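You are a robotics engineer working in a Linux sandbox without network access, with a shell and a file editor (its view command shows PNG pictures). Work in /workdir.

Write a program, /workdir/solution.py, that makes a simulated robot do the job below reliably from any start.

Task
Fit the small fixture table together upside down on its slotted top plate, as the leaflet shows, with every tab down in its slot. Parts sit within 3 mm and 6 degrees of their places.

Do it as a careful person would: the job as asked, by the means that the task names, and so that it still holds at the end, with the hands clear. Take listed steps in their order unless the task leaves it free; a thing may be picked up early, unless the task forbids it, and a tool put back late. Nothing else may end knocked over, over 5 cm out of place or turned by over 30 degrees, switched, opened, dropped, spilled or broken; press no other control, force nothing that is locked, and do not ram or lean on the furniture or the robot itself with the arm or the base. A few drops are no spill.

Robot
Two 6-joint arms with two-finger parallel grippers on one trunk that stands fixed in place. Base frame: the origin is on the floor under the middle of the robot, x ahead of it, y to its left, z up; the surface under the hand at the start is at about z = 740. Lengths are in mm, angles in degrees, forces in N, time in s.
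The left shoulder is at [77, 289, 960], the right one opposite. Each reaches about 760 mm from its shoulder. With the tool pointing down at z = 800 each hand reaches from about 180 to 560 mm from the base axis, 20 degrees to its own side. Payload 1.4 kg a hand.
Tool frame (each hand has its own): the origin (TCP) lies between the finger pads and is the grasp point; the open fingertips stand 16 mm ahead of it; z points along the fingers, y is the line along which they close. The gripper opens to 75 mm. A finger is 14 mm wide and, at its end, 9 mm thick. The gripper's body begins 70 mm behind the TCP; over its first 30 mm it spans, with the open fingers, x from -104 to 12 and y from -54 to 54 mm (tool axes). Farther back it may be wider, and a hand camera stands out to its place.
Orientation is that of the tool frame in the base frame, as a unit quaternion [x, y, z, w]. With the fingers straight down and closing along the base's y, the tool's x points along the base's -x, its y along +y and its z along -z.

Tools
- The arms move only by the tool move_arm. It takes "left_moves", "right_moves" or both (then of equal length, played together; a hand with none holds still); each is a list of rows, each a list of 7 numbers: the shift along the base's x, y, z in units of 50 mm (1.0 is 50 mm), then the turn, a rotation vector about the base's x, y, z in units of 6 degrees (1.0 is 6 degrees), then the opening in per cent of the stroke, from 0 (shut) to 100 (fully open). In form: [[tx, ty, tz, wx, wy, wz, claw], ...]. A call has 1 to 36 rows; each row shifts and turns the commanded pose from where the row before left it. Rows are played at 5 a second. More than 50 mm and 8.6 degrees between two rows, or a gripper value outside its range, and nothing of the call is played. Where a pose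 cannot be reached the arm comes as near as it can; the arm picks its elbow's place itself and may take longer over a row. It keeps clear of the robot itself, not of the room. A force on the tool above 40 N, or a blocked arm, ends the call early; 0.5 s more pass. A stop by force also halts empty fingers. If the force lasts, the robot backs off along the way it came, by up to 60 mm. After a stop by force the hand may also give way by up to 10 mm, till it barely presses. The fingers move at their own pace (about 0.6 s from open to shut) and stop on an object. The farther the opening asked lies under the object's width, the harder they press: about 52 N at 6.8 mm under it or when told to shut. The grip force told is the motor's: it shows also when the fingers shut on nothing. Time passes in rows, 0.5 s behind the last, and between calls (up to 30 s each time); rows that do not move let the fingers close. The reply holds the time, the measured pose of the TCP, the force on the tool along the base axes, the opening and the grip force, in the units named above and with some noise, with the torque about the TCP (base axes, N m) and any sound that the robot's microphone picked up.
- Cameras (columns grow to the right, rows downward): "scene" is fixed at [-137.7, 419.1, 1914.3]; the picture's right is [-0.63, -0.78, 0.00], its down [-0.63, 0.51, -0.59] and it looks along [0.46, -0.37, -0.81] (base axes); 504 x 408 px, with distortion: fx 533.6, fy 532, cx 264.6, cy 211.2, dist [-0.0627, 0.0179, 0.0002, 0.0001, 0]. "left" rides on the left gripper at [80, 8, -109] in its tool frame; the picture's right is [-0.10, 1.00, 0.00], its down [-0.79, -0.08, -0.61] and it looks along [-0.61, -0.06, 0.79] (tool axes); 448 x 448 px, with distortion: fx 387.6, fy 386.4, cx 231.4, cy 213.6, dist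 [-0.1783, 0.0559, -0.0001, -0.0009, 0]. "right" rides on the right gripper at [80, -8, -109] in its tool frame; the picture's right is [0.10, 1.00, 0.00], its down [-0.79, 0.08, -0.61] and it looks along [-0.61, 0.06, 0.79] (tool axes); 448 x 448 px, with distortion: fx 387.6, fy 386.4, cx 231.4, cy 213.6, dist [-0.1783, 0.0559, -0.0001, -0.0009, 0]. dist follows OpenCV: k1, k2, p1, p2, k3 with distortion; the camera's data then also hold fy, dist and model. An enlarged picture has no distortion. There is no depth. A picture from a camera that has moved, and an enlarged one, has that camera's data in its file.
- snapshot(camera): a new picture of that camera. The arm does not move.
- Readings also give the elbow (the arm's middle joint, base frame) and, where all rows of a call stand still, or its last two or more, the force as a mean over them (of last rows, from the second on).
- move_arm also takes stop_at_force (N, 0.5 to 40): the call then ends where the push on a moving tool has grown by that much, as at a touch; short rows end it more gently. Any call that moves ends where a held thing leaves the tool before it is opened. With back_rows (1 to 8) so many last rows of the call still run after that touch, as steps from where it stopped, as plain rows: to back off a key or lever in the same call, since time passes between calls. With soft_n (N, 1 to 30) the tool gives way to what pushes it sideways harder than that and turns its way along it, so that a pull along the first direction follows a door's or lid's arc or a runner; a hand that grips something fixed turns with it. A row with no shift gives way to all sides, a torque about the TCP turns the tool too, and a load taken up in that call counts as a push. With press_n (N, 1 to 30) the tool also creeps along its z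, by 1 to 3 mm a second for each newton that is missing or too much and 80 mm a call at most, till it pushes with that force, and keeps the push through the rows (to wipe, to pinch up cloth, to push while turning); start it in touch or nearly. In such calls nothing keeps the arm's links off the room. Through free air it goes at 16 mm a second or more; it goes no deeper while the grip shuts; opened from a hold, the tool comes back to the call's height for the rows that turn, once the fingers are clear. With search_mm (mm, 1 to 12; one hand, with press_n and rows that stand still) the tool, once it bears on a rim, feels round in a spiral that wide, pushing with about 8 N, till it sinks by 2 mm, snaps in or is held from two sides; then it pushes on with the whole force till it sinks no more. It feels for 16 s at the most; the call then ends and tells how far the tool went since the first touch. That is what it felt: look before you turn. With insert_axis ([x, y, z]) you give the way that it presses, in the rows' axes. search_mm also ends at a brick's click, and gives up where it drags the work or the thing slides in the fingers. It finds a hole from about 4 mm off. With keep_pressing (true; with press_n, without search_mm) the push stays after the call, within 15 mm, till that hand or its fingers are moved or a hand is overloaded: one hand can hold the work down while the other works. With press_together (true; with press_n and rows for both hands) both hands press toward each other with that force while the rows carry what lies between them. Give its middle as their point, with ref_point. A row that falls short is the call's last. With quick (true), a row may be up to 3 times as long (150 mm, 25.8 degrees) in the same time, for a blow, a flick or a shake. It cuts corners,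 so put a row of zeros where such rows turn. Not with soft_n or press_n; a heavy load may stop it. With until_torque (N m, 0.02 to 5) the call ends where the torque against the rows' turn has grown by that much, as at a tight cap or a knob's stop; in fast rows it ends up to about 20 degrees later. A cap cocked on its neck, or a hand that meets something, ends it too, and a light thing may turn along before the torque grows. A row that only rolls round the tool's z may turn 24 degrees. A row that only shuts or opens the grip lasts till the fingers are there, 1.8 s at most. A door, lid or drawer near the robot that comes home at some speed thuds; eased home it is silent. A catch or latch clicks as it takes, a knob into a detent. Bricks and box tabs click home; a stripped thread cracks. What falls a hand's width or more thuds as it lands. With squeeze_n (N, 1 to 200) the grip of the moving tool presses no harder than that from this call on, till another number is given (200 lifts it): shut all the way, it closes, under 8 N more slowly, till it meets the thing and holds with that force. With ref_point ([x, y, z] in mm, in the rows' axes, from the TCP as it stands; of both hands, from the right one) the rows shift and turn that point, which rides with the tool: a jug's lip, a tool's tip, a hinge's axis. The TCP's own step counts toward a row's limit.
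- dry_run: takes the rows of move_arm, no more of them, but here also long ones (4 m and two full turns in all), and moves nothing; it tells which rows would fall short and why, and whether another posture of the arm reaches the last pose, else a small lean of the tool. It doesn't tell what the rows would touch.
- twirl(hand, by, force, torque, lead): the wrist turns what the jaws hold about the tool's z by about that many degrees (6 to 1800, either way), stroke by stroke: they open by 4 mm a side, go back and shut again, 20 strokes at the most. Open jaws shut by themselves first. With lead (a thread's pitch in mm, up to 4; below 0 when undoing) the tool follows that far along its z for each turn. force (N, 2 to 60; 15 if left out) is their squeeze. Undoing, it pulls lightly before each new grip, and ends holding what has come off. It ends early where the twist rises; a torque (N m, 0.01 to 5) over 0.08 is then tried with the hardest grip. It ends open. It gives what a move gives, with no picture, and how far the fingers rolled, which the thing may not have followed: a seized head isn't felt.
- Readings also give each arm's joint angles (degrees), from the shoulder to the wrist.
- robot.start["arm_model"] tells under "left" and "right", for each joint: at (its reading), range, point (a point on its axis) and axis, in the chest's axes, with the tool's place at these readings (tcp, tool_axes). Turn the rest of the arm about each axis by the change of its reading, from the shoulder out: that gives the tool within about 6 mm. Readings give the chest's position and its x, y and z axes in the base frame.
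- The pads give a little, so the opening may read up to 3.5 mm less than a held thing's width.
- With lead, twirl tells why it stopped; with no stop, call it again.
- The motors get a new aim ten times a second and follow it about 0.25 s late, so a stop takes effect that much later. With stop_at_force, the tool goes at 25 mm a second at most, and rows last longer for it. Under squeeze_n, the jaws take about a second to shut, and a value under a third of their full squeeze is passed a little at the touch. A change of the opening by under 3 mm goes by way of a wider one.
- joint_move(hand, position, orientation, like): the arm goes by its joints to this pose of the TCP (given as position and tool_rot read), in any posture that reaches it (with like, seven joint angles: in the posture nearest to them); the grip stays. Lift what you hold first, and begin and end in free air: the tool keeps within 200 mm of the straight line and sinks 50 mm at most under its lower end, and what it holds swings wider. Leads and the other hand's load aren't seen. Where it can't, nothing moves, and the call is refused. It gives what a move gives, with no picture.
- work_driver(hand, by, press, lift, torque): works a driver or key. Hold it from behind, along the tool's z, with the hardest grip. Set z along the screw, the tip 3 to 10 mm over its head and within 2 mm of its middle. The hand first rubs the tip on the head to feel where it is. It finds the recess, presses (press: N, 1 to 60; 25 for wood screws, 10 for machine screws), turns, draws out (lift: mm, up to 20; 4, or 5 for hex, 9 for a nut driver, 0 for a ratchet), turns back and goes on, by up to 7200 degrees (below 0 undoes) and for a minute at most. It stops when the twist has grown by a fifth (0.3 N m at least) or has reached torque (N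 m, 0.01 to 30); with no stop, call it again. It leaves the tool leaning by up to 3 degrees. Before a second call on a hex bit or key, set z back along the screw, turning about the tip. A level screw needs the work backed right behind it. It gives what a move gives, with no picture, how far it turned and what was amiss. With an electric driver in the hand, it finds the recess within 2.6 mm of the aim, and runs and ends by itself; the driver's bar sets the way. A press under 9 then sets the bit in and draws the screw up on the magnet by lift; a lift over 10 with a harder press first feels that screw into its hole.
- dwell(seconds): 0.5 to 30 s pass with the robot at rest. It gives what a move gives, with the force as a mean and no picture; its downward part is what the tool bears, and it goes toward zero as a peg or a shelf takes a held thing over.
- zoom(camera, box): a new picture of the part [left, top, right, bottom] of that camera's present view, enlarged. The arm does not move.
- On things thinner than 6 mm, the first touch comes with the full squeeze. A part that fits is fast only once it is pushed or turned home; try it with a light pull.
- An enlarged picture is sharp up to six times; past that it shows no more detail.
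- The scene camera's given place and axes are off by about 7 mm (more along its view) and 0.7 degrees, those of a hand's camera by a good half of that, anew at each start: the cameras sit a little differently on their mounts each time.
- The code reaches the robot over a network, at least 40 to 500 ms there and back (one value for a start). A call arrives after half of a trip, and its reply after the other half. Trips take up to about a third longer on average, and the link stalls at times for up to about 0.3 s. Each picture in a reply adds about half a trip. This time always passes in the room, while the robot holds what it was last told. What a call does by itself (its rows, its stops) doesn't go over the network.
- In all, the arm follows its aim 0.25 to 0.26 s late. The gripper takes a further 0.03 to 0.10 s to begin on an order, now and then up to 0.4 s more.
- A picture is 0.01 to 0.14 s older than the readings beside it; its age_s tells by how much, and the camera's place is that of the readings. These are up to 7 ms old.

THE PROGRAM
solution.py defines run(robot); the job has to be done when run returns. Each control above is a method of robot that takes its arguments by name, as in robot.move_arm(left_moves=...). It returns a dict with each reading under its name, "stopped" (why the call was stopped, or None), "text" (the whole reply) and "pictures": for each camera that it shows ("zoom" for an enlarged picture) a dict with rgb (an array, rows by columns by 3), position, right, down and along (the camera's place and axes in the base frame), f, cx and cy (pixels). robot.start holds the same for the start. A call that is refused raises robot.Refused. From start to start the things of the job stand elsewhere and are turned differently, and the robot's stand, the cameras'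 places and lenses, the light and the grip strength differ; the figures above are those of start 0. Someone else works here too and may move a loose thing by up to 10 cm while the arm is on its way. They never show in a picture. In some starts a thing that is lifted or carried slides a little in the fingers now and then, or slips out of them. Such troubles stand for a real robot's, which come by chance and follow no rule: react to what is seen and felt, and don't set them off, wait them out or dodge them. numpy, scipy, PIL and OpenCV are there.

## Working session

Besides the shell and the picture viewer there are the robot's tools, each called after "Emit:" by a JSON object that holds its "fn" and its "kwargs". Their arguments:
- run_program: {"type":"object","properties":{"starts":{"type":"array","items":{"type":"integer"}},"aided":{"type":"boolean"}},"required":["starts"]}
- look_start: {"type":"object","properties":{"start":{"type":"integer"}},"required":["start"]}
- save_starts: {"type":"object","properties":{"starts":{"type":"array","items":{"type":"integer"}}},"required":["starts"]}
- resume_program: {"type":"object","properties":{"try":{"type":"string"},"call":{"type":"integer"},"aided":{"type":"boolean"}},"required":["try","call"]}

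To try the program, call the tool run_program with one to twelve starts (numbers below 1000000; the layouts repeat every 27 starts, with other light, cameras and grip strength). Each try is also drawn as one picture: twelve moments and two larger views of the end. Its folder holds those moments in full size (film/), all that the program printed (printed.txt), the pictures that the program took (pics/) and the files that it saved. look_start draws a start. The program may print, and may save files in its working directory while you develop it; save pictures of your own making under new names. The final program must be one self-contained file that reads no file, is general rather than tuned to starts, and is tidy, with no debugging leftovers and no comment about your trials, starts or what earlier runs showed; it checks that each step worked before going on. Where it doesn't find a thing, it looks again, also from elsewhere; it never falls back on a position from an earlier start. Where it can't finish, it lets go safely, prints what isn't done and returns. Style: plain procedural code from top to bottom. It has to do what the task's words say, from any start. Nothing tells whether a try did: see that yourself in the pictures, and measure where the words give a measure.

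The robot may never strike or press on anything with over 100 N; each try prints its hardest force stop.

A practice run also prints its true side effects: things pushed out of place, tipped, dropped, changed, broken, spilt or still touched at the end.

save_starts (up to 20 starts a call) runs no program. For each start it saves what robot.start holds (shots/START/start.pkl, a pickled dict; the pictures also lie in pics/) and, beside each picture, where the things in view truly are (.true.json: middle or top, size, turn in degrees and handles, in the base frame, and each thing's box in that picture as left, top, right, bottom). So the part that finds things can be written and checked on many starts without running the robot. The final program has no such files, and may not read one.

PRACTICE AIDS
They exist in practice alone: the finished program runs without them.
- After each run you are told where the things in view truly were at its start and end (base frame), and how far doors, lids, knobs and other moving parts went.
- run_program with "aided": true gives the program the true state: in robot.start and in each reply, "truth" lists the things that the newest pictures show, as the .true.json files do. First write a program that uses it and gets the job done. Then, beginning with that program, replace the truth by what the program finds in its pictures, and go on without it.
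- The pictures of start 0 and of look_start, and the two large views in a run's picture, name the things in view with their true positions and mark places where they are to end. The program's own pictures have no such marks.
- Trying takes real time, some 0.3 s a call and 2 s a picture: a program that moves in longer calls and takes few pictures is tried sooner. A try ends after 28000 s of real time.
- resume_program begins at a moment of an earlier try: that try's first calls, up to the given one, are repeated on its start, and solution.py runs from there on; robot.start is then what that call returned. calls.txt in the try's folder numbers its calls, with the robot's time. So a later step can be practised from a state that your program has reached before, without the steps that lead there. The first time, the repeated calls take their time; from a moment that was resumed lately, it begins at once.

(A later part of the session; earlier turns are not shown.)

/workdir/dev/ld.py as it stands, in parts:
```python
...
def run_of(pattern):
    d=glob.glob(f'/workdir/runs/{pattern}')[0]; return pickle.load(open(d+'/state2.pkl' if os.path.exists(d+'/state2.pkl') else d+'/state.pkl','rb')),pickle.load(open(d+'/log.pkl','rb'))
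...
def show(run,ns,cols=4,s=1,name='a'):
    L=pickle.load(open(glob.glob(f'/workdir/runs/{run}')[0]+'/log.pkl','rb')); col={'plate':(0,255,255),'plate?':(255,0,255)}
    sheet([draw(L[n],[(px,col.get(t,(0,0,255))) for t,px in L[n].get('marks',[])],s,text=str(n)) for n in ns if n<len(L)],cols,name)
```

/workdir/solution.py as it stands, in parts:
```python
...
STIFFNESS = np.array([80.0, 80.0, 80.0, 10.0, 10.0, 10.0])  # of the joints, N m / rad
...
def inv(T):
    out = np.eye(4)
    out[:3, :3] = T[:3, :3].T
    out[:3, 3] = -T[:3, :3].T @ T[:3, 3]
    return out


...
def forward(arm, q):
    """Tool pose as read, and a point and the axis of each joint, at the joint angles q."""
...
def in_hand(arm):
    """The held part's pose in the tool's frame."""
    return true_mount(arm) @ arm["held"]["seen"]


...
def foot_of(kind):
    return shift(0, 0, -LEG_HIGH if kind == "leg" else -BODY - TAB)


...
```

```bash
cd /workdir; cat runs/039_start113/log.txt | cut -c1-170 | head -120
```

```text
---- call 58
 123.8 MOVE  long rib left (20, 0.0) [426.3 334.9] [436.1  86.5] seat 
 150.8 inspect #28 long rib 0.96 [1. 0. 0. 0. 0. 0.] [ 0.6  0.   0.9 -0.  -0.  -0.1]
 156.1 above  [ 1.1 -0.   3.7  0.2 -0.3  0. ]
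 158.2 grasp  [-0.9 -0.2  0.3 -0.1  0.1  0.1] 4.5
 158.2 held #29 0.93 111 [ 0.  0.  0. -0. -0.  0.]
 165.7 held #30 0.98 118 [ 0. -0.  0.  0.  0.  0.]
 165.7 plate #30 0.92 232 [-0.8 -2.1 -0.1 -0.1  0.  -0.2] [0.1 0.1 0.2]
 167.0   feel  [ 0.   0.  55.5  0.   0.   0. ] -> [-0.6 -0.1 56.  -0.1  0.2  0.1]
 168.5   feel  [-3.5 -3.5 19.  -3.5  2.2  0. ] -> [-3.9 -7.  16.9 -4.3  2.3 -0.2]
 170.5   feel  [-3.5 -3.5  7.  -3.5  2.2  0. ] -> [-2.4 -3.5  8.6 -3.6  2.1 -0.3]
 173.9   feel  [ 1.4  3.   3.  -2.4  2.2  0. ] -> [-0.4 -0.2  4.1 -3.6  1.7 -0.1]
 177.1   feel  [ 0.   0.   1.   2.1 -0.5  0. ] -> [-2.6 -0.9  1.   1.8  0.2  0.5]
 178.7   feel  [0. 0. 0. 0. 0. 0.] -> [-1.3 -0.7  0.9  0.   0.6  0.1]
 178.7 plate #31 0.93 204 [ 0.1  0.4 -0.2 -0.1 -0.   0. ] [0.1 0.1 0.1]
 178.7 held #31 0.97 116 [ 0.   0.   0.1  0.  -0.1 -0. ]
 178.7   SEEN  [-1.6 -0.   0.9  0.   0.4  0.1]
 187.8 plate #32 0.98 315 [ 0.5  2.3 -0.2  0.  -0.1  0.3] [0.1 0.1 0.2]
 187.8 seat #32 0.99 113 [-0.1  0.3  0.4 -0.   0.   0. ]
---- call 81
 187.8 MOVE  long rib left (20, 0.0) [423.1 288.6] [359.2  91.9] seat 
 193.4 inspect #33 long rib 0.96 [1.  2.  0.  0.  0.  0.6] [ 0.6  0.4  0.8 -0.   0.  -0.1]
 199.7 above  [-0.3  1.1  3.4  0.1 -0.3  0.3]
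 201.8 grasp  [ 0.5  1.8  0.5  0.3  0.1 -0.1] 4.1
 201.8 held #34 0.88 107 [ 0.   0.1  0.1 -0.  -0.  -0.2]
 209.7 held #35 0.96 117 [ 0.  -0.1  0.1  0.  -0.   0.2]
 209.7 plate #35 0.88 179 [-1.5 -2.7  0.  -0.1 -0.1 -0.2] [0.1 0.2 0.1]
 211.0   feel  [ 0.  -0.  55.5  0.   0.   0. ] -> [-1.8 -1.2 53.9 -0.1  0.4 -0. ]
 212.5   feel  [-3.5 -3.5 19.  -3.5  2.2  0. ] -> [-5.1 -8.3 18.  -3.9  2.7 -0.1]
 214.5   feel  [-3.5 -3.5  7.  -3.5  2.2  0. ] -> [-1.8 -2.8  8.4 -3.3  1.7 -0.4]
 217.9   feel  [ 0.8  2.3  3.  -2.4  2.2  0. ] -> [ 8.5  9.3  6.8 -1.6  0.1 -0.3]
 221.3   feel  [ 0.   0.   1.   2.1 -0.5  0. ] -> [ 5.7  9.3  7.4  3.8 -1.2  0.6]
 223.7   feel  [ 0.   0.   1.  -2.1  0.   0. ] -> [ 6.9  9.6  6.7  0.5 -0.7 -1.3]
 225.2   feel  [0. 0. 0. 0. 0. 0.] -> [ 6.3  9.9  6.4  2.  -0.9 -0.2]
 229.2   feel  [0. 0. 0. 0. 0. 0.] -> [ 5.   4.5  7.   0.9 -0.9 -0.2]
 233.2   feel  [0. 0. 0. 0. 0. 0.] -> [ 3.7  8.6  6.8  1.8 -1.3 -0.6]
 233.2 plate #36 0.86 174 [ 0.1  0.6  0.1  0.  -0.1 -0. ] [0.1 0.1 0.1]
 233.2 held #36 0.85 104 [ 0.   0.  -0.   0.   0.1  0.1]
 233.2   SEEN  [ 4.1  8.8  6.5  1.7 -1.2 -0.1]
 236.7   feel  [ 0.  -0.  55.5  0.   0.   0. ] -> [-0.7 -1.2 49.  -0.4  0.1  0. ]
 236.7 plate #37 0.87 171 [ 0.1 -0.8  0.1 -0.1 -0.1  0.1] [0.1 0.2 0.1]
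 236.7 held #37 0.88 107 [-0.  -0.  -0.   0.   0.1  0. ]
 236.7   SEEN  [-1.8 -1.  48.8 -0.4  0.2  0. ]
 238.0   feel  [ 0.  -0.  55.5  0.   0.   0. ] -> [-1.4 -1.3 48.9 -0.4  0.3  0. ]
 239.6   feel  [ 3.5  3.5 19.   3.5 -2.2  0. ] -> [ 3.   4.3 19.6  3.5 -2.2 -0. ]
 241.6   feel  [ 3.5  3.5  7.   3.5 -2.2  0. ] -> [ 1.5  1.   6.9  3.  -1.7  0.1]
 245.0   feel  [-0.5 -0.5  3.   2.4 -2.2  0. ] -> [-0.8  2.1  6.8  3.  -1.5  0.3]
 248.2   feel  [ 0.   0.   1.  -2.1  0.5  0. ] -> [ 5.9  7.8  6.3 -1.1 -1.   0.9]
 250.6   feel  [0.  0.  1.  2.1 0.  0. ] -> [ 5.5  5.4  6.2  3.  -0.9 -0.9]
 252.1   feel  [0. 0. 0. 0. 0. 0.] -> [ 5.3  6.3  6.4  1.4 -0.8 -0.4]
 256.0   feel  [0. 0. 0. 0. 0. 0.] -> [ 4.5  6.4  6.5  1.5 -1.2 -0.4]
 259.9   feel  [0. 0. 0. 0. 0. 0.] -> [ 6.1  7.2  6.1  1.5 -1.4 -0.5]
 259.9 plate #38 0.85 166 [ 0.1  1.2 -0.1  0.1 -0.1 -0.1] [0.1 0.1 0.1]
 259.9 held #38 0.84 103 [ 0.  0.  0. -0.  0. -0.]
 259.9   SEEN  [ 6.8  7.5  6.3  1.5 -1.6 -0.3]
 263.4   feel  [ 0.  -0.  55.5  0.   0.   0. ] -> [ 1.8 -2.5 49.4 -0.8 -0.1  0.3]
 263.4 plate #39 0.86 159 [ 0.6 -0.1  0.1 -0.1 -0.2  0.2] [0.1 0.2 0.1]
 263.4 held #39 0.87 106 [ 0.  -0.   0.   0.   0.   0.1]
 263.4   SEEN  [ 1.4 -2.6 49.  -0.8  0.1  0. ]
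 264.8   feel  [ 0.  -0.  55.5  0.   0.   0. ] -> [ 2.1 -2.4 49.9 -0.8  0.1  0.1]
 266.4   feel  [ 3.5 -3.5 19.  -3.5 -2.2  0. ] -> [ 4.3 -4.6 18.5 -3.6 -2.1 -0.1]
 268.5   feel  [ 3.5 -3.5  7.  -3.5 -2.2  0. ] -> [ 3.4 -3.6  6.8 -3.5 -2.   0.1]
 271.9   feel  [-2.4  3.1  3.  -2.4 -2.2  0. ] -> [-2.1  5.4  6.8 -2.4 -1.7  0.8]
 275.2   feel  [0.  0.  1.  2.1 0.5 0. ] -> [ 4.9  5.7  6.6  2.9 -1.3 -0.7]
 277.6   feel  [ 0.   0.   1.  -2.1  0.   0. ] -> [ 5.1 10.2  6.2 -0.4 -1.4  1. ]
 279.1   feel  [0. 0. 0. 0. 0. 0.] -> [ 6.4  8.1  6.2  0.8 -1.4  0.5]
 283.2   feel  [0. 0. 0. 0. 0. 0.] -> [ 3.8  7.9  6.7  1.7 -1.2 -0.2]
 287.4   feel  [0. 0. 0. 0. 0. 0.] -> [ 5.5  7.8  6.6  1.6 -1.4 -0.2]
 287.4 plate #40 0.85 172 [-0.7 -0.2 -0.1  0.  -0.2 -0.2] [0.1 0.1 0.1]
 287.4 held #40 0.85 104 [ 0.   0.   0.  -0.   0.  -0.1]
 287.4   SEEN  [ 4.7  9.   6.4  1.6 -1.6  0. ]
 290.9   feel  [ 0.  -0.  55.5  0.   0.   0. ] -> [-0.2 -1.  48.7 -0.5 -0.1 -0.1]
 290.9 plate #41 0.87 169 [ 0.1 -0.4  0.  -0.1 -0.2  0.1] [0.1 0.2 0.1]
 290.9 held #41 0.86 105 [ 0.  -0.  -0.   0.   0.   0.1]
 290.9   SEEN  [-1.  -0.8 48.4 -0.5 -0.  -0. ]
 292.3   feel  [ 0.  -0.  55.5  0.   0.   0. ] -> [-0.3 -1.  48.8 -0.5  0.  -0.1]
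 293.9   feel  [-3.5  3.5 19.   3.5  2.2  0. ] -> [ 0.9 17.6 28.8  6.2  0.8  0.4]
 293.9 MISHAP  a long rib has slipped out of the fingers
 294.8 MISHAP  the left arm was stopped: stopped in row 1 (left hand): the held thing left the tool; the commanded pose is now the measured one
 453.1 plate #80 0.79 267 [ 0.6  1.9 -0.2 -0.1 -0.1  0.1] [0.1 0.1 0.3]
 453.1 seat #80 0.57 65 [ 0.1 -0.2 -0.7 -0.  -1.6  0. ]
 453.1 seat #80 0.56 64 [ 0.1 -0.2 -0.6 -0.  -1.6  0. ]
 453.1 seat #80 0.35 40 [-0.   0.1 11.5 -0.  -0.7 -0. ]
 456.1 plate #81 0.79 278 [-0.4  0.5  0.1 -0.  -0.1  0. ] [0.1 0.1 0.3]
 456.1 seat #81 0.12 14 [ 0.  -0.1 -0.3 -0.  -0.   0. ]
 456.1 seat #81 0.11 12 [-0.  -0.1  2.4 -0.  -5.3 -0. ]
 456.1 seat #81 0.18 20 [ 0.  -0.2 33.2  0.  -1.1  0. ]
 459.9 plate #82 0.80 227 [-0.3 -0.8  0.   0.  -0.2 -0.2] [0.2 0.2 0.4]
 459.9 seat #82 0.31 35 [-0.1  0.1 -4.4 -0.  -0.6 -0. ]
 459.9 seat #82 0.18 20 [-0.3  0.1 -2.7  0.   3.4  0. ]
 459.9 seat #82 0.35 37 [-0.2  0.2 26.9  0.  -0.5 -0. ]
 459.9 MISHAP  a long rib is not where it was
 582.8 MISHAP  no long rib is to be seen
 735.3 MISHAP  no long rib is to be seen
```

```bash
cd /workdir; grep -n -E "MOVE|MISHAP|call" runs/039_start108/log.txt | cut -c1-170; ls runs/039_start108 runs/039_start108/states
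```

```text
1:---- call 58
2: 110.7 MOVE  long rib left (35, 52.45) [519.2 197.3] [539.4  -5.7] seat 
20:---- call 81
21: 173.9 MOVE  long rib left (20, 0.0) [519.5 242.8] [462.5  -4.6] seat 
39:---- call 104
40: 213.2 MOVE  cross rib right (35, 0.0) [ 550.6 -232. ] [503.1  74.7] seat 
57:---- call 126
58: 261.7 MOVE  cross rib right (12, 0.0) [ 549.6 -272.2] [500.3 -32.4] seat 
74:---- call 147
75: 300.0 MOVE  cross rib right (20, 0.0) [ 551.2 -191.8] [501.4  22. ] seat 
91:---- call 168
92: 339.6 MOVE  cross rib right (12, 0.0) [ 549.6 -312.3] [498.3 -83.6] seat 
108:---- call 189
109: 374.1 MOVE  long apron left (20, 0.0) [524.1 335.3] [424.6  -1.7] seat onward
132:---- call 215
133: 431.4 MOVE  leg right (20, 0.0) [ 377.4 -165.1] [ 342. -280.]  
140:---- call 229
141: 472.9 MOVE  long apron right (48, 52.45) [423.8  -3. ] [575.5  -8.8] seat 
183:---- call 271
184: 556.1 MOVE  long apron right (42, 52.45) [576.3  -6.5] [576.5  -6.5] seat 
328: 813.8 MISHAP  a long apron does not go into its seat
336: 836.5 MISHAP  a long apron does not go into a groove
344: 855.4 MISHAP  a long apron does not go into a groove
352: 874.5 MISHAP  a long apron does not go into a groove
360: 893.6 MISHAP  a long apron does not go into a groove
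368: 912.7 MISHAP  a long apron does not go into a groove
376: 931.8 MISHAP  a long apron does not go into a groove
384: 951.0 MISHAP  a long apron does not go into a groove
runs/039_start108:
calls.txt
film
film.png
log.pkl
log.txt
pics
printed.txt
solution.py
state.pkl
states

runs/039_start108/states:
104.pkl
126.pkl
147.pkl
168.pkl
189.pkl
215.pkl
229.pkl
271.pkl
58.pkl
81.pkl
```

```bash
cd /workdir; sed -n 108,260p runs/039_start108/log.txt | cut -c1-130
```

```text
---- call 189
 374.1 MOVE  long apron left (20, 0.0) [524.1 335.3] [424.6  -1.7] seat onward
 386.2 inspect #58 long apron 1.00 [ 0.  -0.5  0.   0.   0.  -0.3] [ 0.7  0.1 -0.3  0.   0.   0.1]
 390.9 above  [ 0.7 -1.   3.2  0.1 -0.1 -0.2]
 392.7 grasp  [ 0.1 -0.9  0.3 -0.3 -0.   0.1] 4.3
 392.7 held #59 0.92 123 [ 0.  -0.  -0.   0.  -0.   0.1]
 399.4 held #60 0.51 69 [ 0.   0.6 -0.   0.   0.  -0.5]
 399.4 plate #60 0.96 169 [-0.7 -1.7 -0.  -0.1 -0.1 -0.1] [0.1 0.4 0.4]
 400.5   feel  [ 0.  -6.  55.5  0.   0.   0. ] -> [-1.1 -6.6 54.7 -0.2  0.5  0.2]
 402.0   feel  [-3.5 -6.  22.   3.5  2.2  0. ] -> [-3.1 -7.4 20.9  3.2  2.3  0. ]
 404.4   feel  [-3.5  0.   7.   3.5  2.2  0. ] -> [-3.2  1.1 15.3  3.8  2.   0.1]
 407.7   feel  [ 2.2 -3.   3.   2.4  2.2  0. ] -> [-0.1 -2.1  8.7  2.2  1.9  0.1]
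 410.8   feel  [ 0.   0.   1.   0.  -0.5  0. ] -> [-1.6  1.   8.1  0.7  0.6 -0.2]
 413.0   feel  [0.  0.  1.  2.1 0.  0. ] -> [-1.3 -1.4  7.5  1.4  0.3  0.5]
 414.4   feel  [0. 0. 0. 0. 0. 0.] -> [-1.1 -0.5  7.5  0.   0.3  0.3]
 418.3   feel  [0. 0. 0. 0. 0. 0.] -> [-1.4 -0.2  7.3 -0.4  0.2  0.2]
 422.2   feel  [0. 0. 0. 0. 0. 0.] -> [-0.5 -0.6  7.8 -0.   0.1  0. ]
 422.2 plate #61 0.95 121 [-0.5 -0.7 -0.2  0.1 -0.1 -0.1] [0.1 0.2 0.2]
 422.2 held #61 0.53 71 [ 0.   0.6 -0.   0.  -0.  -0.5]
 422.2   SEEN  [-0.8  0.2  8.2  0.2 -0.1  0.1]
 424.2   feel  [ 6.8 -0.2  5.9  0.   0.   0. ] -> [ 0.7 -0.9  8.2 -1.   0.1  0.3]
 426.0   feel  [-9.2 -0.2  5.9  0.   0.   0. ] -> [-5.   2.1  8.1  0.5 -0.   0.1]
 427.2   feel  [-1.2 -0.2  5.9  0.   0.   0. ] -> [-1.   0.2  8.1 -0.2 -0.1  0.1]
 427.2   TUG  5.6 z 7.9
---- call 215
 431.4 MOVE  leg right (20, 0.0) [ 377.4 -165.1] [ 342. -280.]  
 453.9 inspect #62 leg 0.98 [ 2.4  0.   0.   0.   0.  -0.4] [ 0.   0.  -0.1 -0.  -0.   0.1]
 456.5 there #63 0.96 [-0.7 -0.4  0.6 -0.  -0.   0.1]
 458.7 above  [ 0.2  0.9  2.9  0.1 -0.   0.2]
 460.5 grasp  [-0.2 -0.9  1.   0.1 -0.2 -0.2] 31.0
 460.5 held #64 0.79 85 [ 0.4  0.4  0.2 -0.  -0.2 -0.1]
 468.5   feel  [0. 0. 0. 0. 0. 0.] -> [-5.4  0.1  0.3  0.   0.7 -0.1]
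---- call 229
 472.9 MOVE  long apron right (48, 52.45) [423.8  -3. ] [575.5  -8.8] seat 
 478.6 plate #65 0.97 334 [ 0.8  2.5  0.4 -0.  -0.1  0.1] [0.2 0.2 0.3]
 478.6 seat #65 1.00 116 [ 0.2  0.2  0.9  0.  -0.1 -0. ]
 484.7 above  [ 0.2  0.1  1.6 -0.3 -0.1  0. ]
 486.5 grasp  [-1.4  1.1 -0.1  0.6  0.1 -0.2] 4.0
 486.5 held #66 0.87 134 [-0.   1.3  0.1  0.   0.1  0.6]
 495.8 held #67 0.72 111 [-0.   0.6  0.1  0.   0.1  0.9]
 495.8 plate #67 0.89 224 [ 0.5 -2.   1.6  0.   0.   0.1] [0.1 0.4 0.2]
 496.8   feel  [ 0.  -6.  55.5  0.   0.   0. ] -> [-0.6 -4.1 50.1  0.3 -0.   0. ]
 499.9   feel  [-3.5 -6.  22.   3.5  2.2  0. ] -> [-3.4 -4.5 20.4  3.9  2.   0. ]
 502.8   feel  [-3.5  0.   7.   3.5  2.2  0. ] -> [-4.4  2.4  7.1  3.8  2.5  0. ]
 506.0   feel  [ 3.4 -3.   3.   2.4  2.2  0. ] -> [ 2.5 -7.7  3.7  1.9  1.8 -0.4]
 509.4   feel  [ 0.   0.   1.   0.  -0.5  0. ] -> [-0.5 -5.3  4.  -1.  -0.1 -0.5]
 511.6   feel  [0.  0.  1.  2.1 0.  0. ] -> [-1.5 -7.   3.7 -0.2  0.3  0.3]
 513.0   feel  [0. 0. 0. 0. 0. 0.] -> [ 0.1 -5.5  3.2 -1.3  0.2  0.1]
 516.8   feel  [0. 0. 0. 0. 0. 0.] -> [ -0.6 -10.4  -0.6  -2.3   0.   -0.3]
 516.8 plate #68 0.88 192 [-1.1 -0.8  1.7 -0.   0.1 -0.2] [0.5 0.2 0.1]
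 516.8 held #68 0.71 110 [ 0.  -0.3 -0.1 -0.   0.3  0.4]
 516.8   SEEN  [  0.5 -11.5  -1.1  -2.4   0.3   0.3]
 519.9   feel  [ 0.  -6.  55.5  0.   0.   0. ] -> [ 0.5 -4.5 48.3  0.  -0.   0.2]
 519.9 plate #69 0.78 201 [ 0.2  3.   2.4 -0.1  0.1  0.4] [0.1 0.4 0.2]
 519.9 held #69 0.86 132 [0.  0.1 0.2 0.  0.  0. ]
 519.9   SEEN  [-2.4 -4.7 47.5  0.   0.1 -0.2]
 520.9   feel  [ 0.  -6.  55.5  0.   0.   0. ] -> [-2.  -5.6 52.3  0.1  0.1 -0.2]
 522.6   feel  [ 3.5 -6.  22.   3.5 -2.2  0. ] -> [ 3.1 -4.2 21.   3.7 -1.9  0.1]
 525.0   feel  [ 3.5  0.   7.   3.5 -2.2  0. ] -> [-0.2  0.3  3.9  3.5 -1.3 -0. ]
 528.2   feel  [ 0.5 -3.   3.   2.4 -2.2  0. ] -> [-3.6 -2.4  4.3  2.8 -1.7 -0.5]
 531.4   feel  [0.  0.  1.  0.  0.5 0. ] -> [ 0.6  0.6  3.7 -0.4 -0.4  0.5]
 533.6   feel  [0.  0.  1.  2.1 0.  0. ] -> [-2.5 -3.1  3.9  2.2 -0.3 -0.8]
 535.0   feel  [0. 0. 0. 0. 0. 0.] -> [ 0.  -0.5  3.1  0.  -0.5 -0.1]
 538.7   feel  [0. 0. 0. 0. 0. 0.] -> [ 0.5 -0.7  3.6  0.  -0.6 -0.1]
 542.6   feel  [0. 0. 0. 0. 0. 0.] -> [ 0.5 -0.4  3.5  0.  -0.5  0.1]
 542.6 plate #70 0.71 174 [-0.1 -0.3 -0.3 -0.1  0.1 -0.3] [0.1 0.2 0.1]
 542.6 held #70 0.91 140 [ 0.  -0.1  0.1  0.   0.1 -0. ]
 542.6   SEEN  [ 1.5 -0.2  6.3 -0.1 -0.6  0.4]
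 544.7   feel  [ 8.7 -0.3  4.3  0.   0.   0. ] -> [ 3.3  0.3  7.4  0.5 -0.8  0.2]
 546.7   feel  [-7.3 -0.3  4.3  0.   0.   0. ] -> [-3.  -2.2  7.4 -0.8 -0.7  0.4]
 547.9   feel  [ 0.7 -0.3  4.3  0.   0.   0. ] -> [ 1.   0.1  6.8 -0.3 -0.7  0.5]
 547.9   TUG  6.3 z 6.3
 556.1 plate #71 0.98 371 [ 0.8 -0.6  1.1 -0.1 -0.1 -0. ] [0.1 0.2 0.2]
 556.1 seat #71 0.41 47 [-0.1 -0.1  1.4 -0.  -0.6 -0. ]
 556.1 seat #71 0.96 111 [-0.  -0.1  6.8  0.   2.9 -0. ]
---- call 271
 556.1 MOVE  long apron right (42, 52.45) [576.3  -6.5] [576.5  -6.5] seat 
 558.9 plate #72 0.97 368 [-0.3  0.   1.2 -0.1 -0.1  0. ] [0.1 0.2 0.3]
 558.9 seat #72 0.40 46 [-0.   0.   0.9 -0.  -0.9 -0. ]
 558.9 seat #72 0.96 111 [-0.1 -0.1  6.9  0.   3.  -0. ]
 565.5 above  [ 0.3  0.2  4.2  0.  -0.1 -0.3]
 567.3 grasp  [-1.1  0.5 -0.9  0.5 -0.3 -0.1] 4.2
 567.3 held #73 0.51 78 [-0.   1.7  0.   0.   0.   1.5]
 572.5 held #74 0.55 84 [ 0.  -0.2 -0.   0.   0.   0.2]
 572.5 plate #74 0.93 231 [-0.9  1.5  0.9  0.2  0.   0.1] [0.2 0.5 0.3]
 573.6   feel  [ 0.  -6.  55.5  0.   0.   0. ] -> [-0.9 -4.9 55.6  0.3 -0.   0.3]
 575.1   feel  [-3.5 -6.  22.   3.5  2.2  0. ] -> [-3.1 -5.  22.7  1.5  0.7 -0.2]
 577.6   feel  [-3.5  0.   7.   3.5  2.2  0. ] -> [-4.   1.7 11.7  4.   2.1  0.1]
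 580.9   feel  [ 3.  -3.   3.   2.4  2.2  0. ] -> [ 6.2 -8.8  4.9  1.3  1.2  0.3]
 586.3   feel  [ 0.   0.   1.   0.  -0.5  0. ] -> [ 3.7 -8.8  5.8 -1.7 -0.7 -0.5]
 588.5   feel  [0.  0.  1.  2.1 0.  0. ] -> [  2.1 -10.9   5.1  -0.5  -0.1   0.6]
 590.0   feel  [0. 0. 0. 0. 0. 0.] -> [ 4.1 -9.1  5.  -2.2 -0.5  0.5]
 594.4   feel  [0. 0. 0. 0. 0. 0.] -> [  1.8 -11.1   1.   -2.1  -0.9  -0.1]
 594.4 plate #75 0.80 158 [-1.3 -1.5 -0.6 -0.3 -0.1  0.4] [0.3 0.7 0.2]
 594.4 held #75 0.53 82 [ 0.  -0.2  0.   0.  -0.   0.3]
 594.4   SEEN  [  4.1 -12.2   2.6  -2.   -1.2  -0.5]
 598.8   feel  [ 0.  -6.  55.5  0.   0.   0. ] -> [ 0.2 -5.5 47.1  0.5 -0.3  0.2]
 598.8 plate #76 0.86 220 [ 1.9  0.7  1.6 -0.   0.  -0.3] [0.2 0.4 0.2]
 598.8 held #76 0.54 83 [ 0.  -0.2  0.   0.  -0.   0.3]
 598.8   SEEN  [ 0.5 -3.2 44.4  0.3  0.2  0.5]
 599.8   feel  [ 0.  -6.  55.5  0.   0.   0. ] -> [ 1.6 -7.2 55.9 -0.4 -0.1  0.2]
 601.5   feel  [ 3.5 -6.  22.   3.5 -2.2  0. ] -> [ 3.3 -6.7 20.3  2.  -1.1  0.2]
 604.0   feel  [ 3.5  0.   7.   3.5 -2.2  0. ] -> [ 3.2  1.6  6.5  3.9 -2.3  0.1]
 607.6   feel  [-2.2 -3.   3.   2.4 -2.2  0. ] -> [-1.  -1.6  5.7  3.3 -2.5 -0.2]
 611.1   feel  [0.  0.  1.  0.  0.5 0. ] -> [ 4.2  2.2  6.3  0.4 -1.4  0.8]
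 613.6   feel  [0.  0.  1.  2.1 0.  0. ] -> [ 0.3 -2.9  6.9  2.4 -1.1 -0.6]
 615.2   feel  [0. 0. 0. 0. 0. 0.] -> [ 2.8 -0.9  5.8  0.4 -1.4 -0.2]
 620.5   feel  [0. 0. 0. 0. 0. 0.] -> [ 3.4 -7.6  5.7 -1.  -1.1 -0.1]
 626.0   feel  [0. 0. 0. 0. 0. 0.] -> [ -1.5 -12.2   0.   -1.8  -0.5  -0.6]
 626.0 plate? #77 0.58 123 [-0.1  4.3 -1.7  0.1  0.1 -0.4] [0.3 1.1 0.2]
 626.0 plate #77 0.75 150 [-1.9  0.2 -0.3 -0.2 -0.   0.5] [0.2 0.2 0.1]
 626.0 held #77 0.51 78 [ 0.  -0.2  0.   0.   0.   0.2]
 626.0   SEEN  [ -0.8 -14.4   1.3  -1.8  -0.6  -1. ]
 630.8   feel  [ 0.  -6.  55.5  0.   0.   0. ] -> [ 0.9 -6.8 50.   0.1 -0.5  0.3]
 630.8 plate #78 0.90 230 [ 1.1  1.1  1.2  0.1  0.1 -0.6] [0.1 0.4 0.2]
 630.8 held #78 0.64 99 [ 0.  -0.2  0.   0.  -0.   0.2]
 630.8   SEEN  [ 0.6 -5.  47.7 -0.1  0.   0.8]
 631.9   feel  [ 0.  -6.  55.5  0.   0.   0. ] -> [ 1.3 -7.3 55.3  0.1 -0.3  0.1]
 633.6   feel  [ 3.5 -6.  22.   3.5 -2.2  0. ] -> [ 4.2 -6.2 23.5  2.5 -1.6 -0.1]
 636.1   feel  [ 3.5  0.   7.   3.5 -2.2  0. ] -> [ 1.5  1.1  5.7  3.5 -1.8 -0. ]
 639.7   feel  [-0.5 -3.   3.   2.4 -2.2  0. ] -> [-1.9 -2.5  6.   3.  -2.  -0.3]
 643.2   feel  [0.  0.  1.  0.  0.5 0. ] -> [ 2.   1.6  5.2  0.  -0.8  1.1]
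 645.4   feel  [0.  0.  1.  2.1 0.  0. ] -> [-0.8 -3.4  5.4  2.3 -0.6 -0.6]
 647.0   feel  [0. 0. 0. 0. 0. 0.] -> [ 0.3 -2.5  5.8  0.2 -0.7 -0.6]
 652.2   feel  [0. 0. 0. 0. 0. 0.] -> [  1.6 -10.1   5.7  -1.8  -0.5  -0.1]
 657.1   feel  [0. 0. 0. 0. 0. 0.] -> [ -0.2 -11.3  -0.5  -1.9  -0.1  -0.2]
 657.1 plate #79 0.78 153 [-0.6 -1.6 -0.3 -0.2 -0.1  0.3] [0.2 0.3 0.1]
 657.1 held #79 0.52 80 [ 0.  -0.2  0.   0.   0.   0.2]
 657.1   SEEN  [  2.1 -12.2   0.9  -1.8  -0.3  -0.5]
 661.3   feel  [ 0.  -6.  55.5  0.   0.   0. ] -> [-0.  -5.8 47.8  0.4 -0.1  0. ]
 661.3 plate #80 0.89 229 [ 0.8  1.2  1.8  0.1  0.  -0.3] [0.2 0.4 0.2]
 661.3 held #80 0.52 80 [ 0.  -0.2  0.   0.  -0.   0.2]
 661.3   SEEN  [-0.2 -4.5 45.1  0.1  0.3  0.3]
 662.4   feel  [ 0.  -6.  55.5  0.   0.   0. ] -> [ 0.4 -6.9 55.1 -0.2 -0.2  0.3]
 663.9   feel  [-3.5 -6.  22.   3.5  2.2  0. ] -> [-2.4 -5.6 20.8  1.6  0.6  0.1]
 666.8   feel  [-3.5  0.   7.   3.5  2.2  0. ] -> [-3.7  1.3  7.9  2.9  1.3  0.2]
 670.1   feel  [ 2.7 -3.   3.   2.4  2.2  0. ] -> [ 6.4 -7.3  6.   1.5  1.   0.3]
 675.6   feel  [ 0.   0.   1.   0.  -0.5  0. ] -> [ 3.8 -9.2  4.8 -1.9 -0.8 -0.5]
 677.8   feel  [0.  0.  1.  2.1 0.  0. ] -> [  3.4 -10.4   4.9  -0.9  -0.4   0.7]
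 679.4   feel  [0. 0. 0. 0. 0. 0.] -> [ 3.5 -9.9  4.3 -2.4 -0.4  0.4]
 684.3   feel  [0. 0. 0. 0. 0. 0.] -> [ -2.7 -11.8   0.   -2.2  -0.2  -0.5]
 684.3 plate #81 0.77 154 [-1.  -0.5  0.7 -0.2 -0.   0.4] [0.2 0.2 0.1]
 684.3 held #81 0.51 78 [ 0.  -0.2  0.   0.   0.   0.2]
 684.3   SEEN  [ -1.3 -12.9   1.1  -2.2  -0.3  -0.8]
 688.6   feel  [ 0.  -6.  55.5  0.   0.   0. ] -> [-1.5 -6.3 47.7  0.3 -0.3 -0.1]
 688.6 plate #82 0.90 232 [ 1.   0.5  1.9  0.1  0.  -0.4] [0.2 0.4 0.2]
 688.6 held #82 0.56 86 [ 0.  -0.2  0.   0.  -0.   0.2]
 688.6   SEEN  [-1.2 -4.7 46.2  0.1  0.2  0.4]
 689.7   feel  [ 0.  -6.  55.5  0.   0.   0. ] -> [-1.5 -6.2 52.7  0.  -0.1 -0.1]
 691.2   feel  [-3.5 -6.  22.   3.5  2.2  0. ] -> [-2.9 -7.  23.7  1.1  0.6 -0.4]
 693.7   feel  [-3.5  0.   7.   3.5  2.2  0. ] -> [-4.4  1.7  6.5  2.8  1.2  0.2]
 697.0   feel  [ 3.4 -3.   3.   2.4  2.2  0. ] -> [ 6.3 -7.8  5.9  0.7  0.   0.4]
 701.3   feel  [ 0.   0.   1.   0.  -0.5  0. ] -> [ 3.  -8.8  4.2 -2.  -0.6 -0.3]
```

```bash
cd /workdir; python -c "
exec(open('dev/ld.py').read())
show('039_start113',[34,35,36,37,38,41],3,1.3)"
```

```text
(no output)
```

View /workdir/view/a.png

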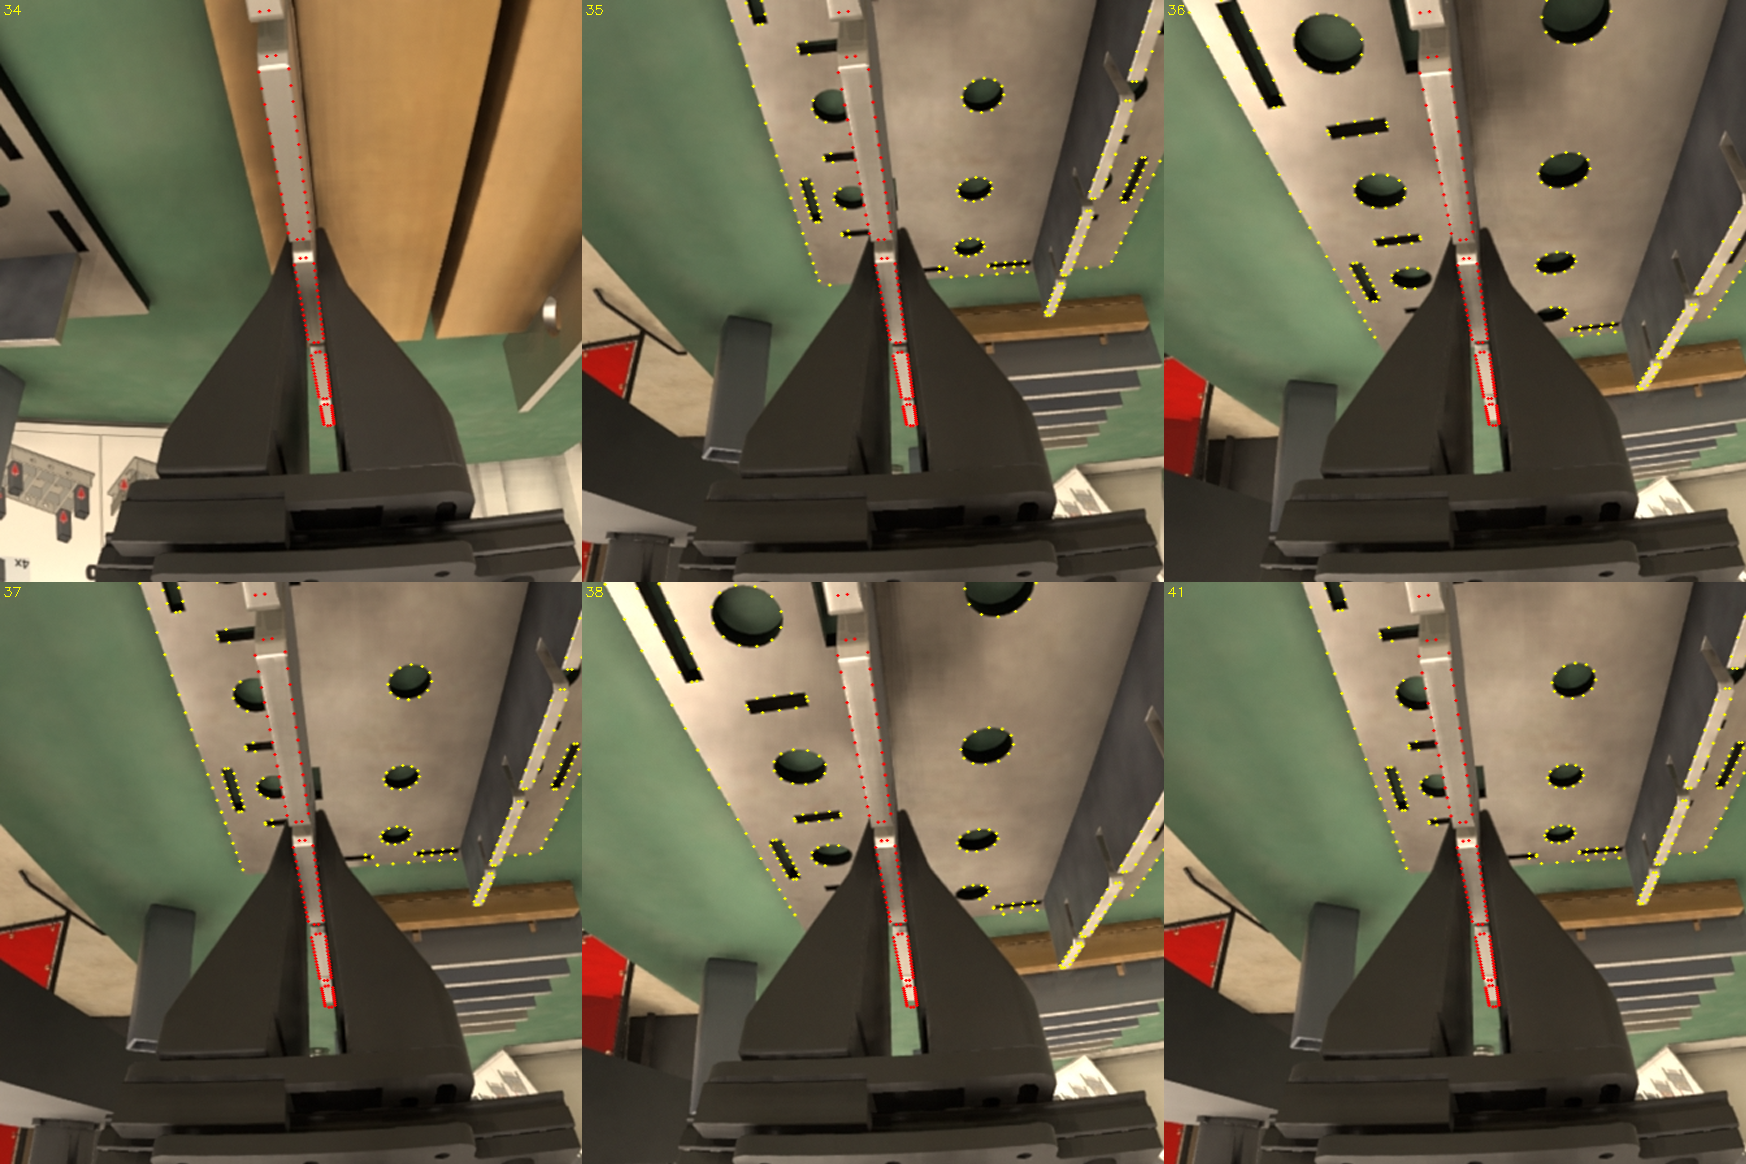

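```bash
cd /workdir; sed -n 326,345p runs/039_start108/log.txt | cut -c1-130; grep -l search_mm -r dev old runs/*/solution.py | head; ls dev old; python -c "
exec(open('dev/ld.py').read())
show('039_start108',[66,68,70,71,73,75],3,1.3)"
```

```text
 813.8 held #90 0.52 80 [ 0.  -0.2  0.   0.  -0.   0.2]
 813.8   SEEN  [-1.8 -3.4 43.5  0.3  0.2 -0. ]
 813.8 MISHAP  a long apron does not go into its seat
 823.8   feel  [0. 0. 8. 0. 0. 0.] -> [ 5.5 -0.6 15.8  0.4 -1.1 -0.2]
 825.6   feel  [ 0.  3. 11. -2.  0.  0.] -> [ 5.7  1.8 15.6 -1.8 -1.3 -0.1]
 827.5   feel  [ 0. -3. 11.  2.  0.  0.] -> [ 8.2 -2.4 15.7  1.6 -1.6 -0.5]
 829.4   feel  [ 0.   4.8 11.  -3.2  0.   0. ] -> [ 6.7  2.2 15.3 -2.9 -1.2 -0.3]
 831.2   feel  [ 0.  -4.8 11.   3.2  0.   0. ] -> [ 8.9 -3.4 15.7  3.  -1.4 -0.4]
 832.6   feel  [ 0.  -3.4  0.   0.   0.   0. ] -> [12.1 -1.1 13.7  1.1 -2.4 -0.5]
 836.5   feel  [0. 0. 0. 0. 0. 0.] -> [11.8 -0.4 13.6  0.1 -2.7 -0.5]
 836.5 MISHAP  a long apron does not go into a groove
 843.0   feel  [0. 0. 8. 0. 0. 0.] -> [ 3.7  0.9 15.3  0.1 -1.  -0.1]
 844.8   feel  [ 0.  3. 11. -2.  0.  0.] -> [ 4.1  1.7 15.2 -1.7 -1.  -0.2]
 846.6   feel  [ 0. -3. 11.  2.  0.  0.] -> [ 8.  -2.6 15.3  1.7 -1.6 -0.5]
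 848.5   feel  [ 0.   4.8 11.  -3.2  0.   0. ] -> [ 6.2  2.1 14.7 -2.9 -1.1 -0.4]
 850.3   feel  [ 0.  -4.8 11.   3.2  0.   0. ] -> [ 7.9 -3.  15.   3.  -1.7 -0.4]
 851.7   feel  [ 0. -3.  0.  0.  0.  0.] -> [10.3 -0.6 13.8  0.9 -2.4 -0.5]
 855.4   feel  [0. 0. 0. 0. 0. 0.] -> [10.1 -0.2 13.  -0.1 -2.3 -0.5]
 855.4 MISHAP  a long apron does not go into a groove
 862.0   feel  [0. 0. 8. 0. 0. 0.] -> [ 5.  -1.1 14.4 -0.1 -1.1 -0.4]
runs/009_start20/solution.py
dev:
calres.py
det.py
ed.py
hooks.py
landing.py
layouts.pkl
ld.py
lib.py
mk.sh
mont.py
montage.py
plan_test.py
platefit.py
summ.py
sweep_test.py
x1.py
x_full.py
xbase.py
xkin.py

old:
src1
src2
src_027
src_032
x1.py
```

View /workdir/view/a.png

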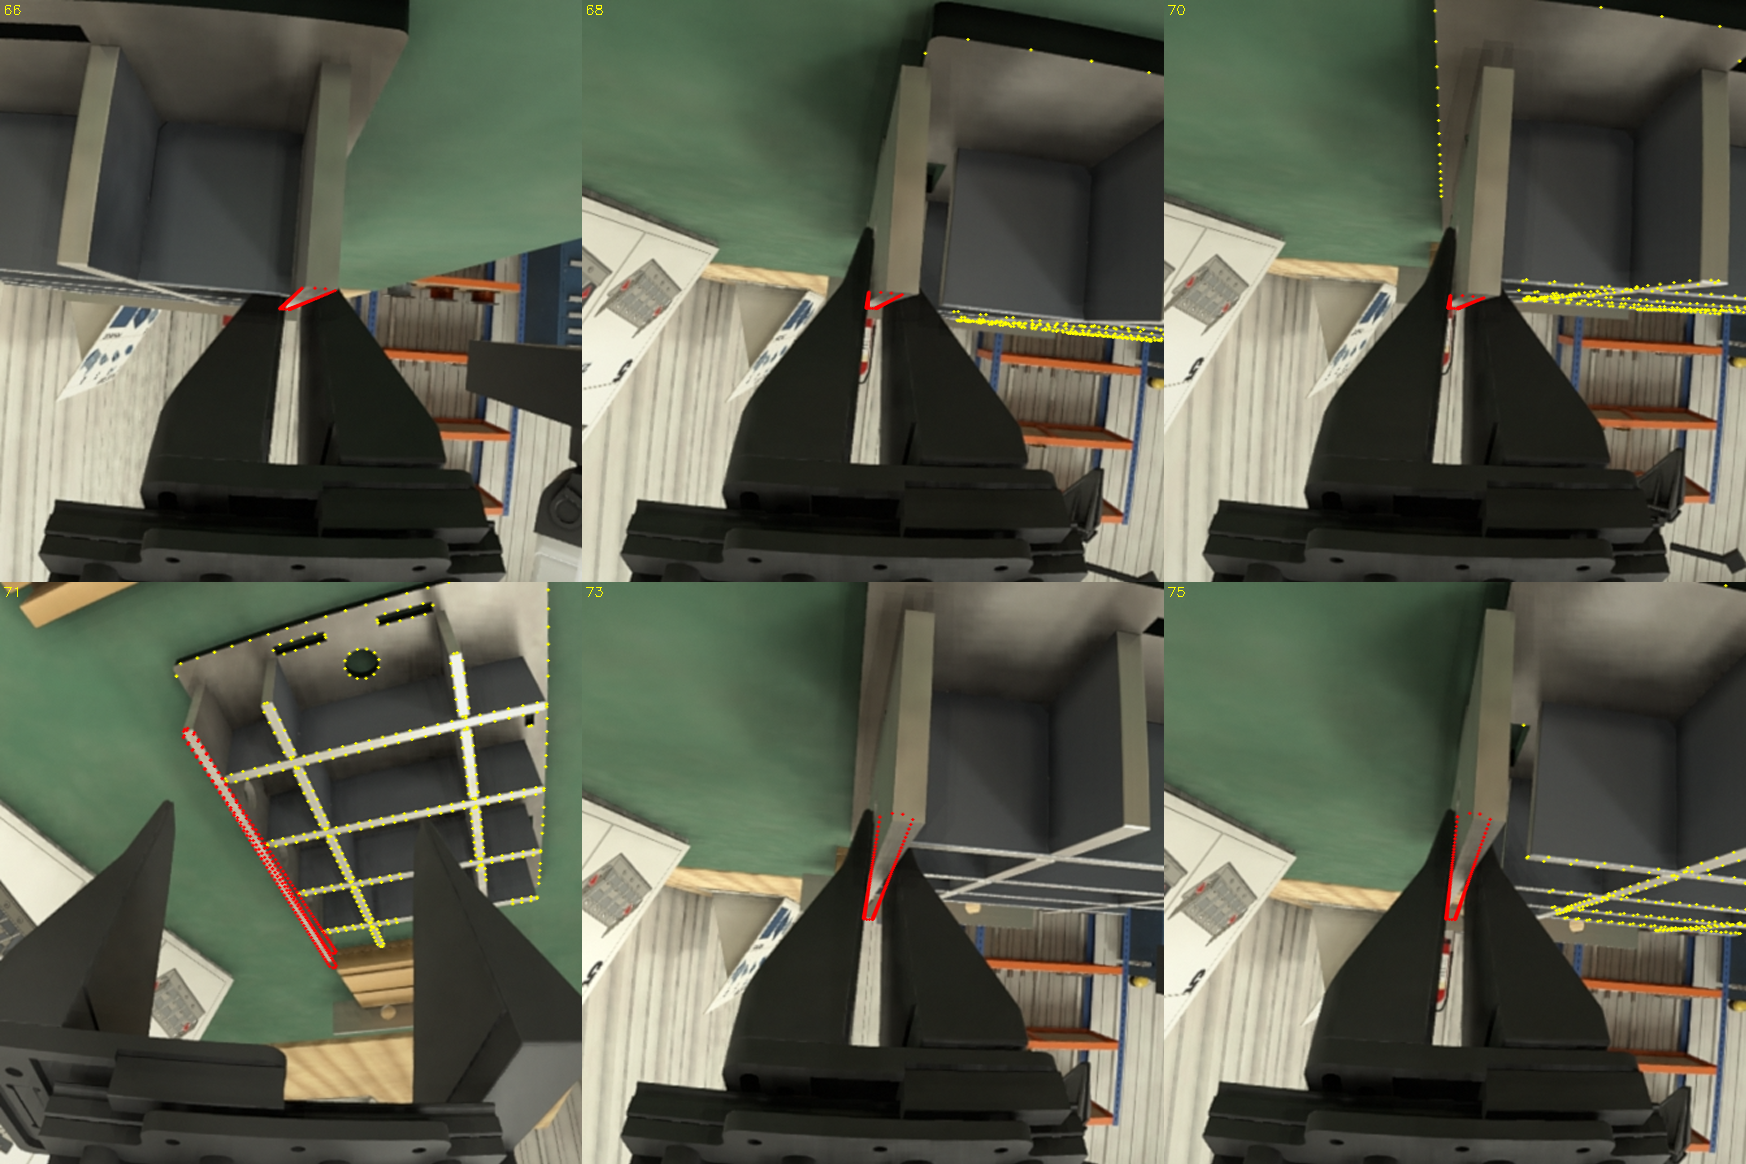

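```bash
cd /workdir; cat > /tmp/c1.py <<'E'
exec(open('dev/ld.py').read())
def comp(run,n):
    job,L=run_of(run); p=L[n]; arm=[a for a in job['arms'] if a['side']==p['side']][0]; arm['held']=p['held']
    T,pts,ax=forward(arm,p['joints']); part=T@in_hand(arm); foot=part@foot_of(arm['held']['kind']); R=foot[:3,:3]
    J=np.vstack([R.T@np.cross(ax,(foot[:3,3]-pts)/1000).T, R.T@ax.T]); C=J@np.diag(1/STIFFNESS)@J.T
    S=np.r_[1000,1000,1000,[57.3]*3]
    print(run,n,p['joints'].round(0)); print((C*S[:,None]).round(2))
    # contact: z and pitch fixed
    K=np.linalg.inv(C); free=[0,1,3,5]; 
    d=-np.linalg.solve(K[np.ix_(free,free)],K[free,2])*0.001; print(' drift per mm held up (x,y,lean,yaw), pitch fixed',(d*S[free]).round(2),' N/mm',(K[2,2]*.001+K[2,free]@d).round(2))
    free=[0,1,3,4,5]
    d=-np.linalg.solve(K[np.ix_(free,free)],K[free,2])*0.001; print(' pitch free',(d*S[free]).round(2))
comp('039_start113',36); comp('039_start108',70); comp('039_start108',61); comp('039_start113',31)
E
python /tmp/c1.py; grep -n -B3 -A10 search_mm runs/009_start20/solution.py | head -60; cat dev/sweep_test.py | head -70
```

```text
039_start113 36 [ 29.  31. 115.  28.  74. -58.]
[[  6.84   2.1    1.64   7.1  -23.85  -6.63]
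 [  2.1    9.66   2.14  33.37  -6.88  -0.33]
 [  1.64   2.14   2.15   7.24  -6.11  -0.22]
 [  0.41   1.91   0.41   7.39  -0.72  -1.28]
 [ -1.37  -0.39  -0.35  -0.72   5.98   0.81]
 [ -0.38  -0.02  -0.01  -1.28   0.81   5.97]]
 drift per mm held up (x,y,lean,yaw), pitch fixed [0.14 0.97 0.21 0.02]  N/mm 0.56
 pitch free [ 0.76  0.99  0.19 -0.16 -0.01]
039_start108 70 [ 18.  67.  54.  38.  43. -59.]
[[  6.39   1.31   3.4   -4.65 -16.62  12.38]
 [  1.31   9.18  -2.91  33.32  -0.38   4.63]
 [  3.4   -2.91   7.33 -13.81 -16.79   5.03]
 [ -0.27   1.91  -0.79  10.19   0.52  -2.39]
 [ -0.95  -0.02  -0.96   0.52   5.08  -1.87]
 [  0.71   0.27   0.29  -2.39  -1.87   4.07]]
 drift per mm held up (x,y,lean,yaw), pitch fixed [ 0.06 -0.72 -0.17 -0.02]  N/mm 0.24
 pitch free [ 0.46 -0.4  -0.11 -0.13  0.04]
039_start108 61 [ 37.  49.  80.  43.  75. -53.]
[[  7.63   1.45   1.92   7.24 -24.59  -7.37]
 [  1.45   9.24   2.23  31.48  -7.11   1.56]
 [  1.92   2.23   3.43   8.45  -7.74  -0.13]
 [  0.41   1.8    0.48   7.23  -0.8   -1.06]
 [ -1.41  -0.41  -0.44  -0.8    6.09   0.8 ]
 [ -0.42   0.09  -0.01  -1.06   0.8    6.02]]
 drift per mm held up (x,y,lean,yaw), pitch fixed [0.04 0.6  0.15 0.02]  N/mm 0.35
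 pitch free [ 0.56  0.65  0.14 -0.13 -0.  ]
039_start113 31 [ 25.  44.  92.  41.  73. -62.]
[[  6.89   1.46   1.44   6.17 -22.62  -7.04]
 [  1.46   9.73   2.25  33.87  -6.05  -0.59]
 [  1.44   2.25   2.89   8.39  -5.84  -0.11]
 [  0.35   1.94   0.48   7.51  -0.64  -1.35]
 [ -1.3   -0.35  -0.33  -0.64   5.92   0.68]
 [ -0.4   -0.03  -0.01  -1.35   0.68   5.91]]
 drift per mm held up (x,y,lean,yaw), pitch fixed [0.06 0.74 0.17 0.01]  N/mm 0.39
 pitch free [ 0.5   0.78  0.17 -0.12 -0.  ]
518-    for i in range(2): state(job,arm,goal,'hover'); go(job,arm,tool_for(arm,shift(0,0,20)@goal),rest=3)
519-    for i in range(5): state(job,arm,goal,'low'); go(job,arm,tool_for(arm,shift(0,0,9)@goal),speed=3,rest=3)
520-    save(job,A); state(job,arm,goal,'pre')
521:    r=play(job,arm,[np.zeros(6)]*3,press_n=10,search_mm=4,insert_axis=[0,0,-1]); print(r['text'][:100], [ (k,v) for k,v in r.items() if k not in robot.start])
522-    state(job,arm,goal,'searched')
523-    play(job,arm,[np.zeros(6)]*3);state(job,arm,goal,'rest')
524-    set_claw(job,arm,20); arm['aim']=reading(job,arm); go(job,arm,shift(0,0,60)@where(job,arm)); look(job,arm)
525-    save(job,A,'end')
def run(robot):
    job,A=load(robot,'/workdir/runs/017_start12/state.pkl'); arm=A['left']; goal=shift(439-RIB_X,60,782,-90); B0=goal@shift(0,0,-41); rng=np.random.default_rng(1)
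    arm['held']['pose']=arm['held']['pose']@turn([-2.3,0.4,4.2,0,.6,0]); see(job,arm)
    def P(x,y,z,lean=0,pitch=0,yaw=0): return B@turn([x,y,z,lean,pitch,yaw])@shift(0,0,41)
    def Q(p,f=(0,0,0),m=0): return qcmd(arm,tool_for(arm,p),B[:3,:3]@f,(p@shift(0,0,-41))[:3,3],(0,0,m))
    for k in range(14):
        er=rng.normal(size=6)*[1.3,.8,.7,.5,.5,.4]; B=B0@turn(er); s=1 if k%2 else -1; u=1 if k//2%2 else -1
        p=P(-3.5*s,-3.5*u,12,-3.5*u,2.2*s); run_q(job,arm,[(Q(p),4)],1); trim(job,arm,tool_for(arm,p),.6); out=[]
        run_q(job,arm,[(Q(p),1),(Q(P(-3.5*s,-3.5*u,7,-3.5*u,2.2*s),(0,0,-3)),5)]); e=perr(job,arm,goal); out.append(e[:3])
        bx,by=-3.5*s+er[0]-e[0],-3.5*u+er[1]-e[1]
        run_q(job,arm,[(Q(P(-3.5*s+bx,4*u+by,5,-3.5*u,2.2*s),(0,.5*u,-3)),7),(Q(P(2*s+bx,3*u+by,3,-2.5*u,2.2*s),(1*s,.5*u,-4)),6)]); out.append(perr(job,arm,goal)[:3])
        run_q(job,arm,[(Q(P(0,0,2,1*u,1.5*s),(0,0,-4)),3),(Q(P(0,0,1,2*u,-.5*s),(0,0,-4)),3),(Q(P(0,0,1,2*u,-.5*s),(0,-1.5*u,-4),.3*s*u),6)]); out.append(perr(job,arm,goal)[[2,4,5]])
        run_q(job,arm,[(Q(P(0,0,1,-2*u,0),(0,1.5*u,-4),-.3*s*u),8),(Q(P(0,0,0,0),(0,0,-6)),4)]); e=perr(job,arm,goal); out.append(e[[0,1,2,4,5]])
        print(s,u,er[:2].round(1),*[o.round(1) for o in out],'OK' if e[2]<0 else '')
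        B=B0; run_q(job,arm,[(Q(P(0,0,0,0)),3),(Q(P(0,0,18,0)),4)])
```

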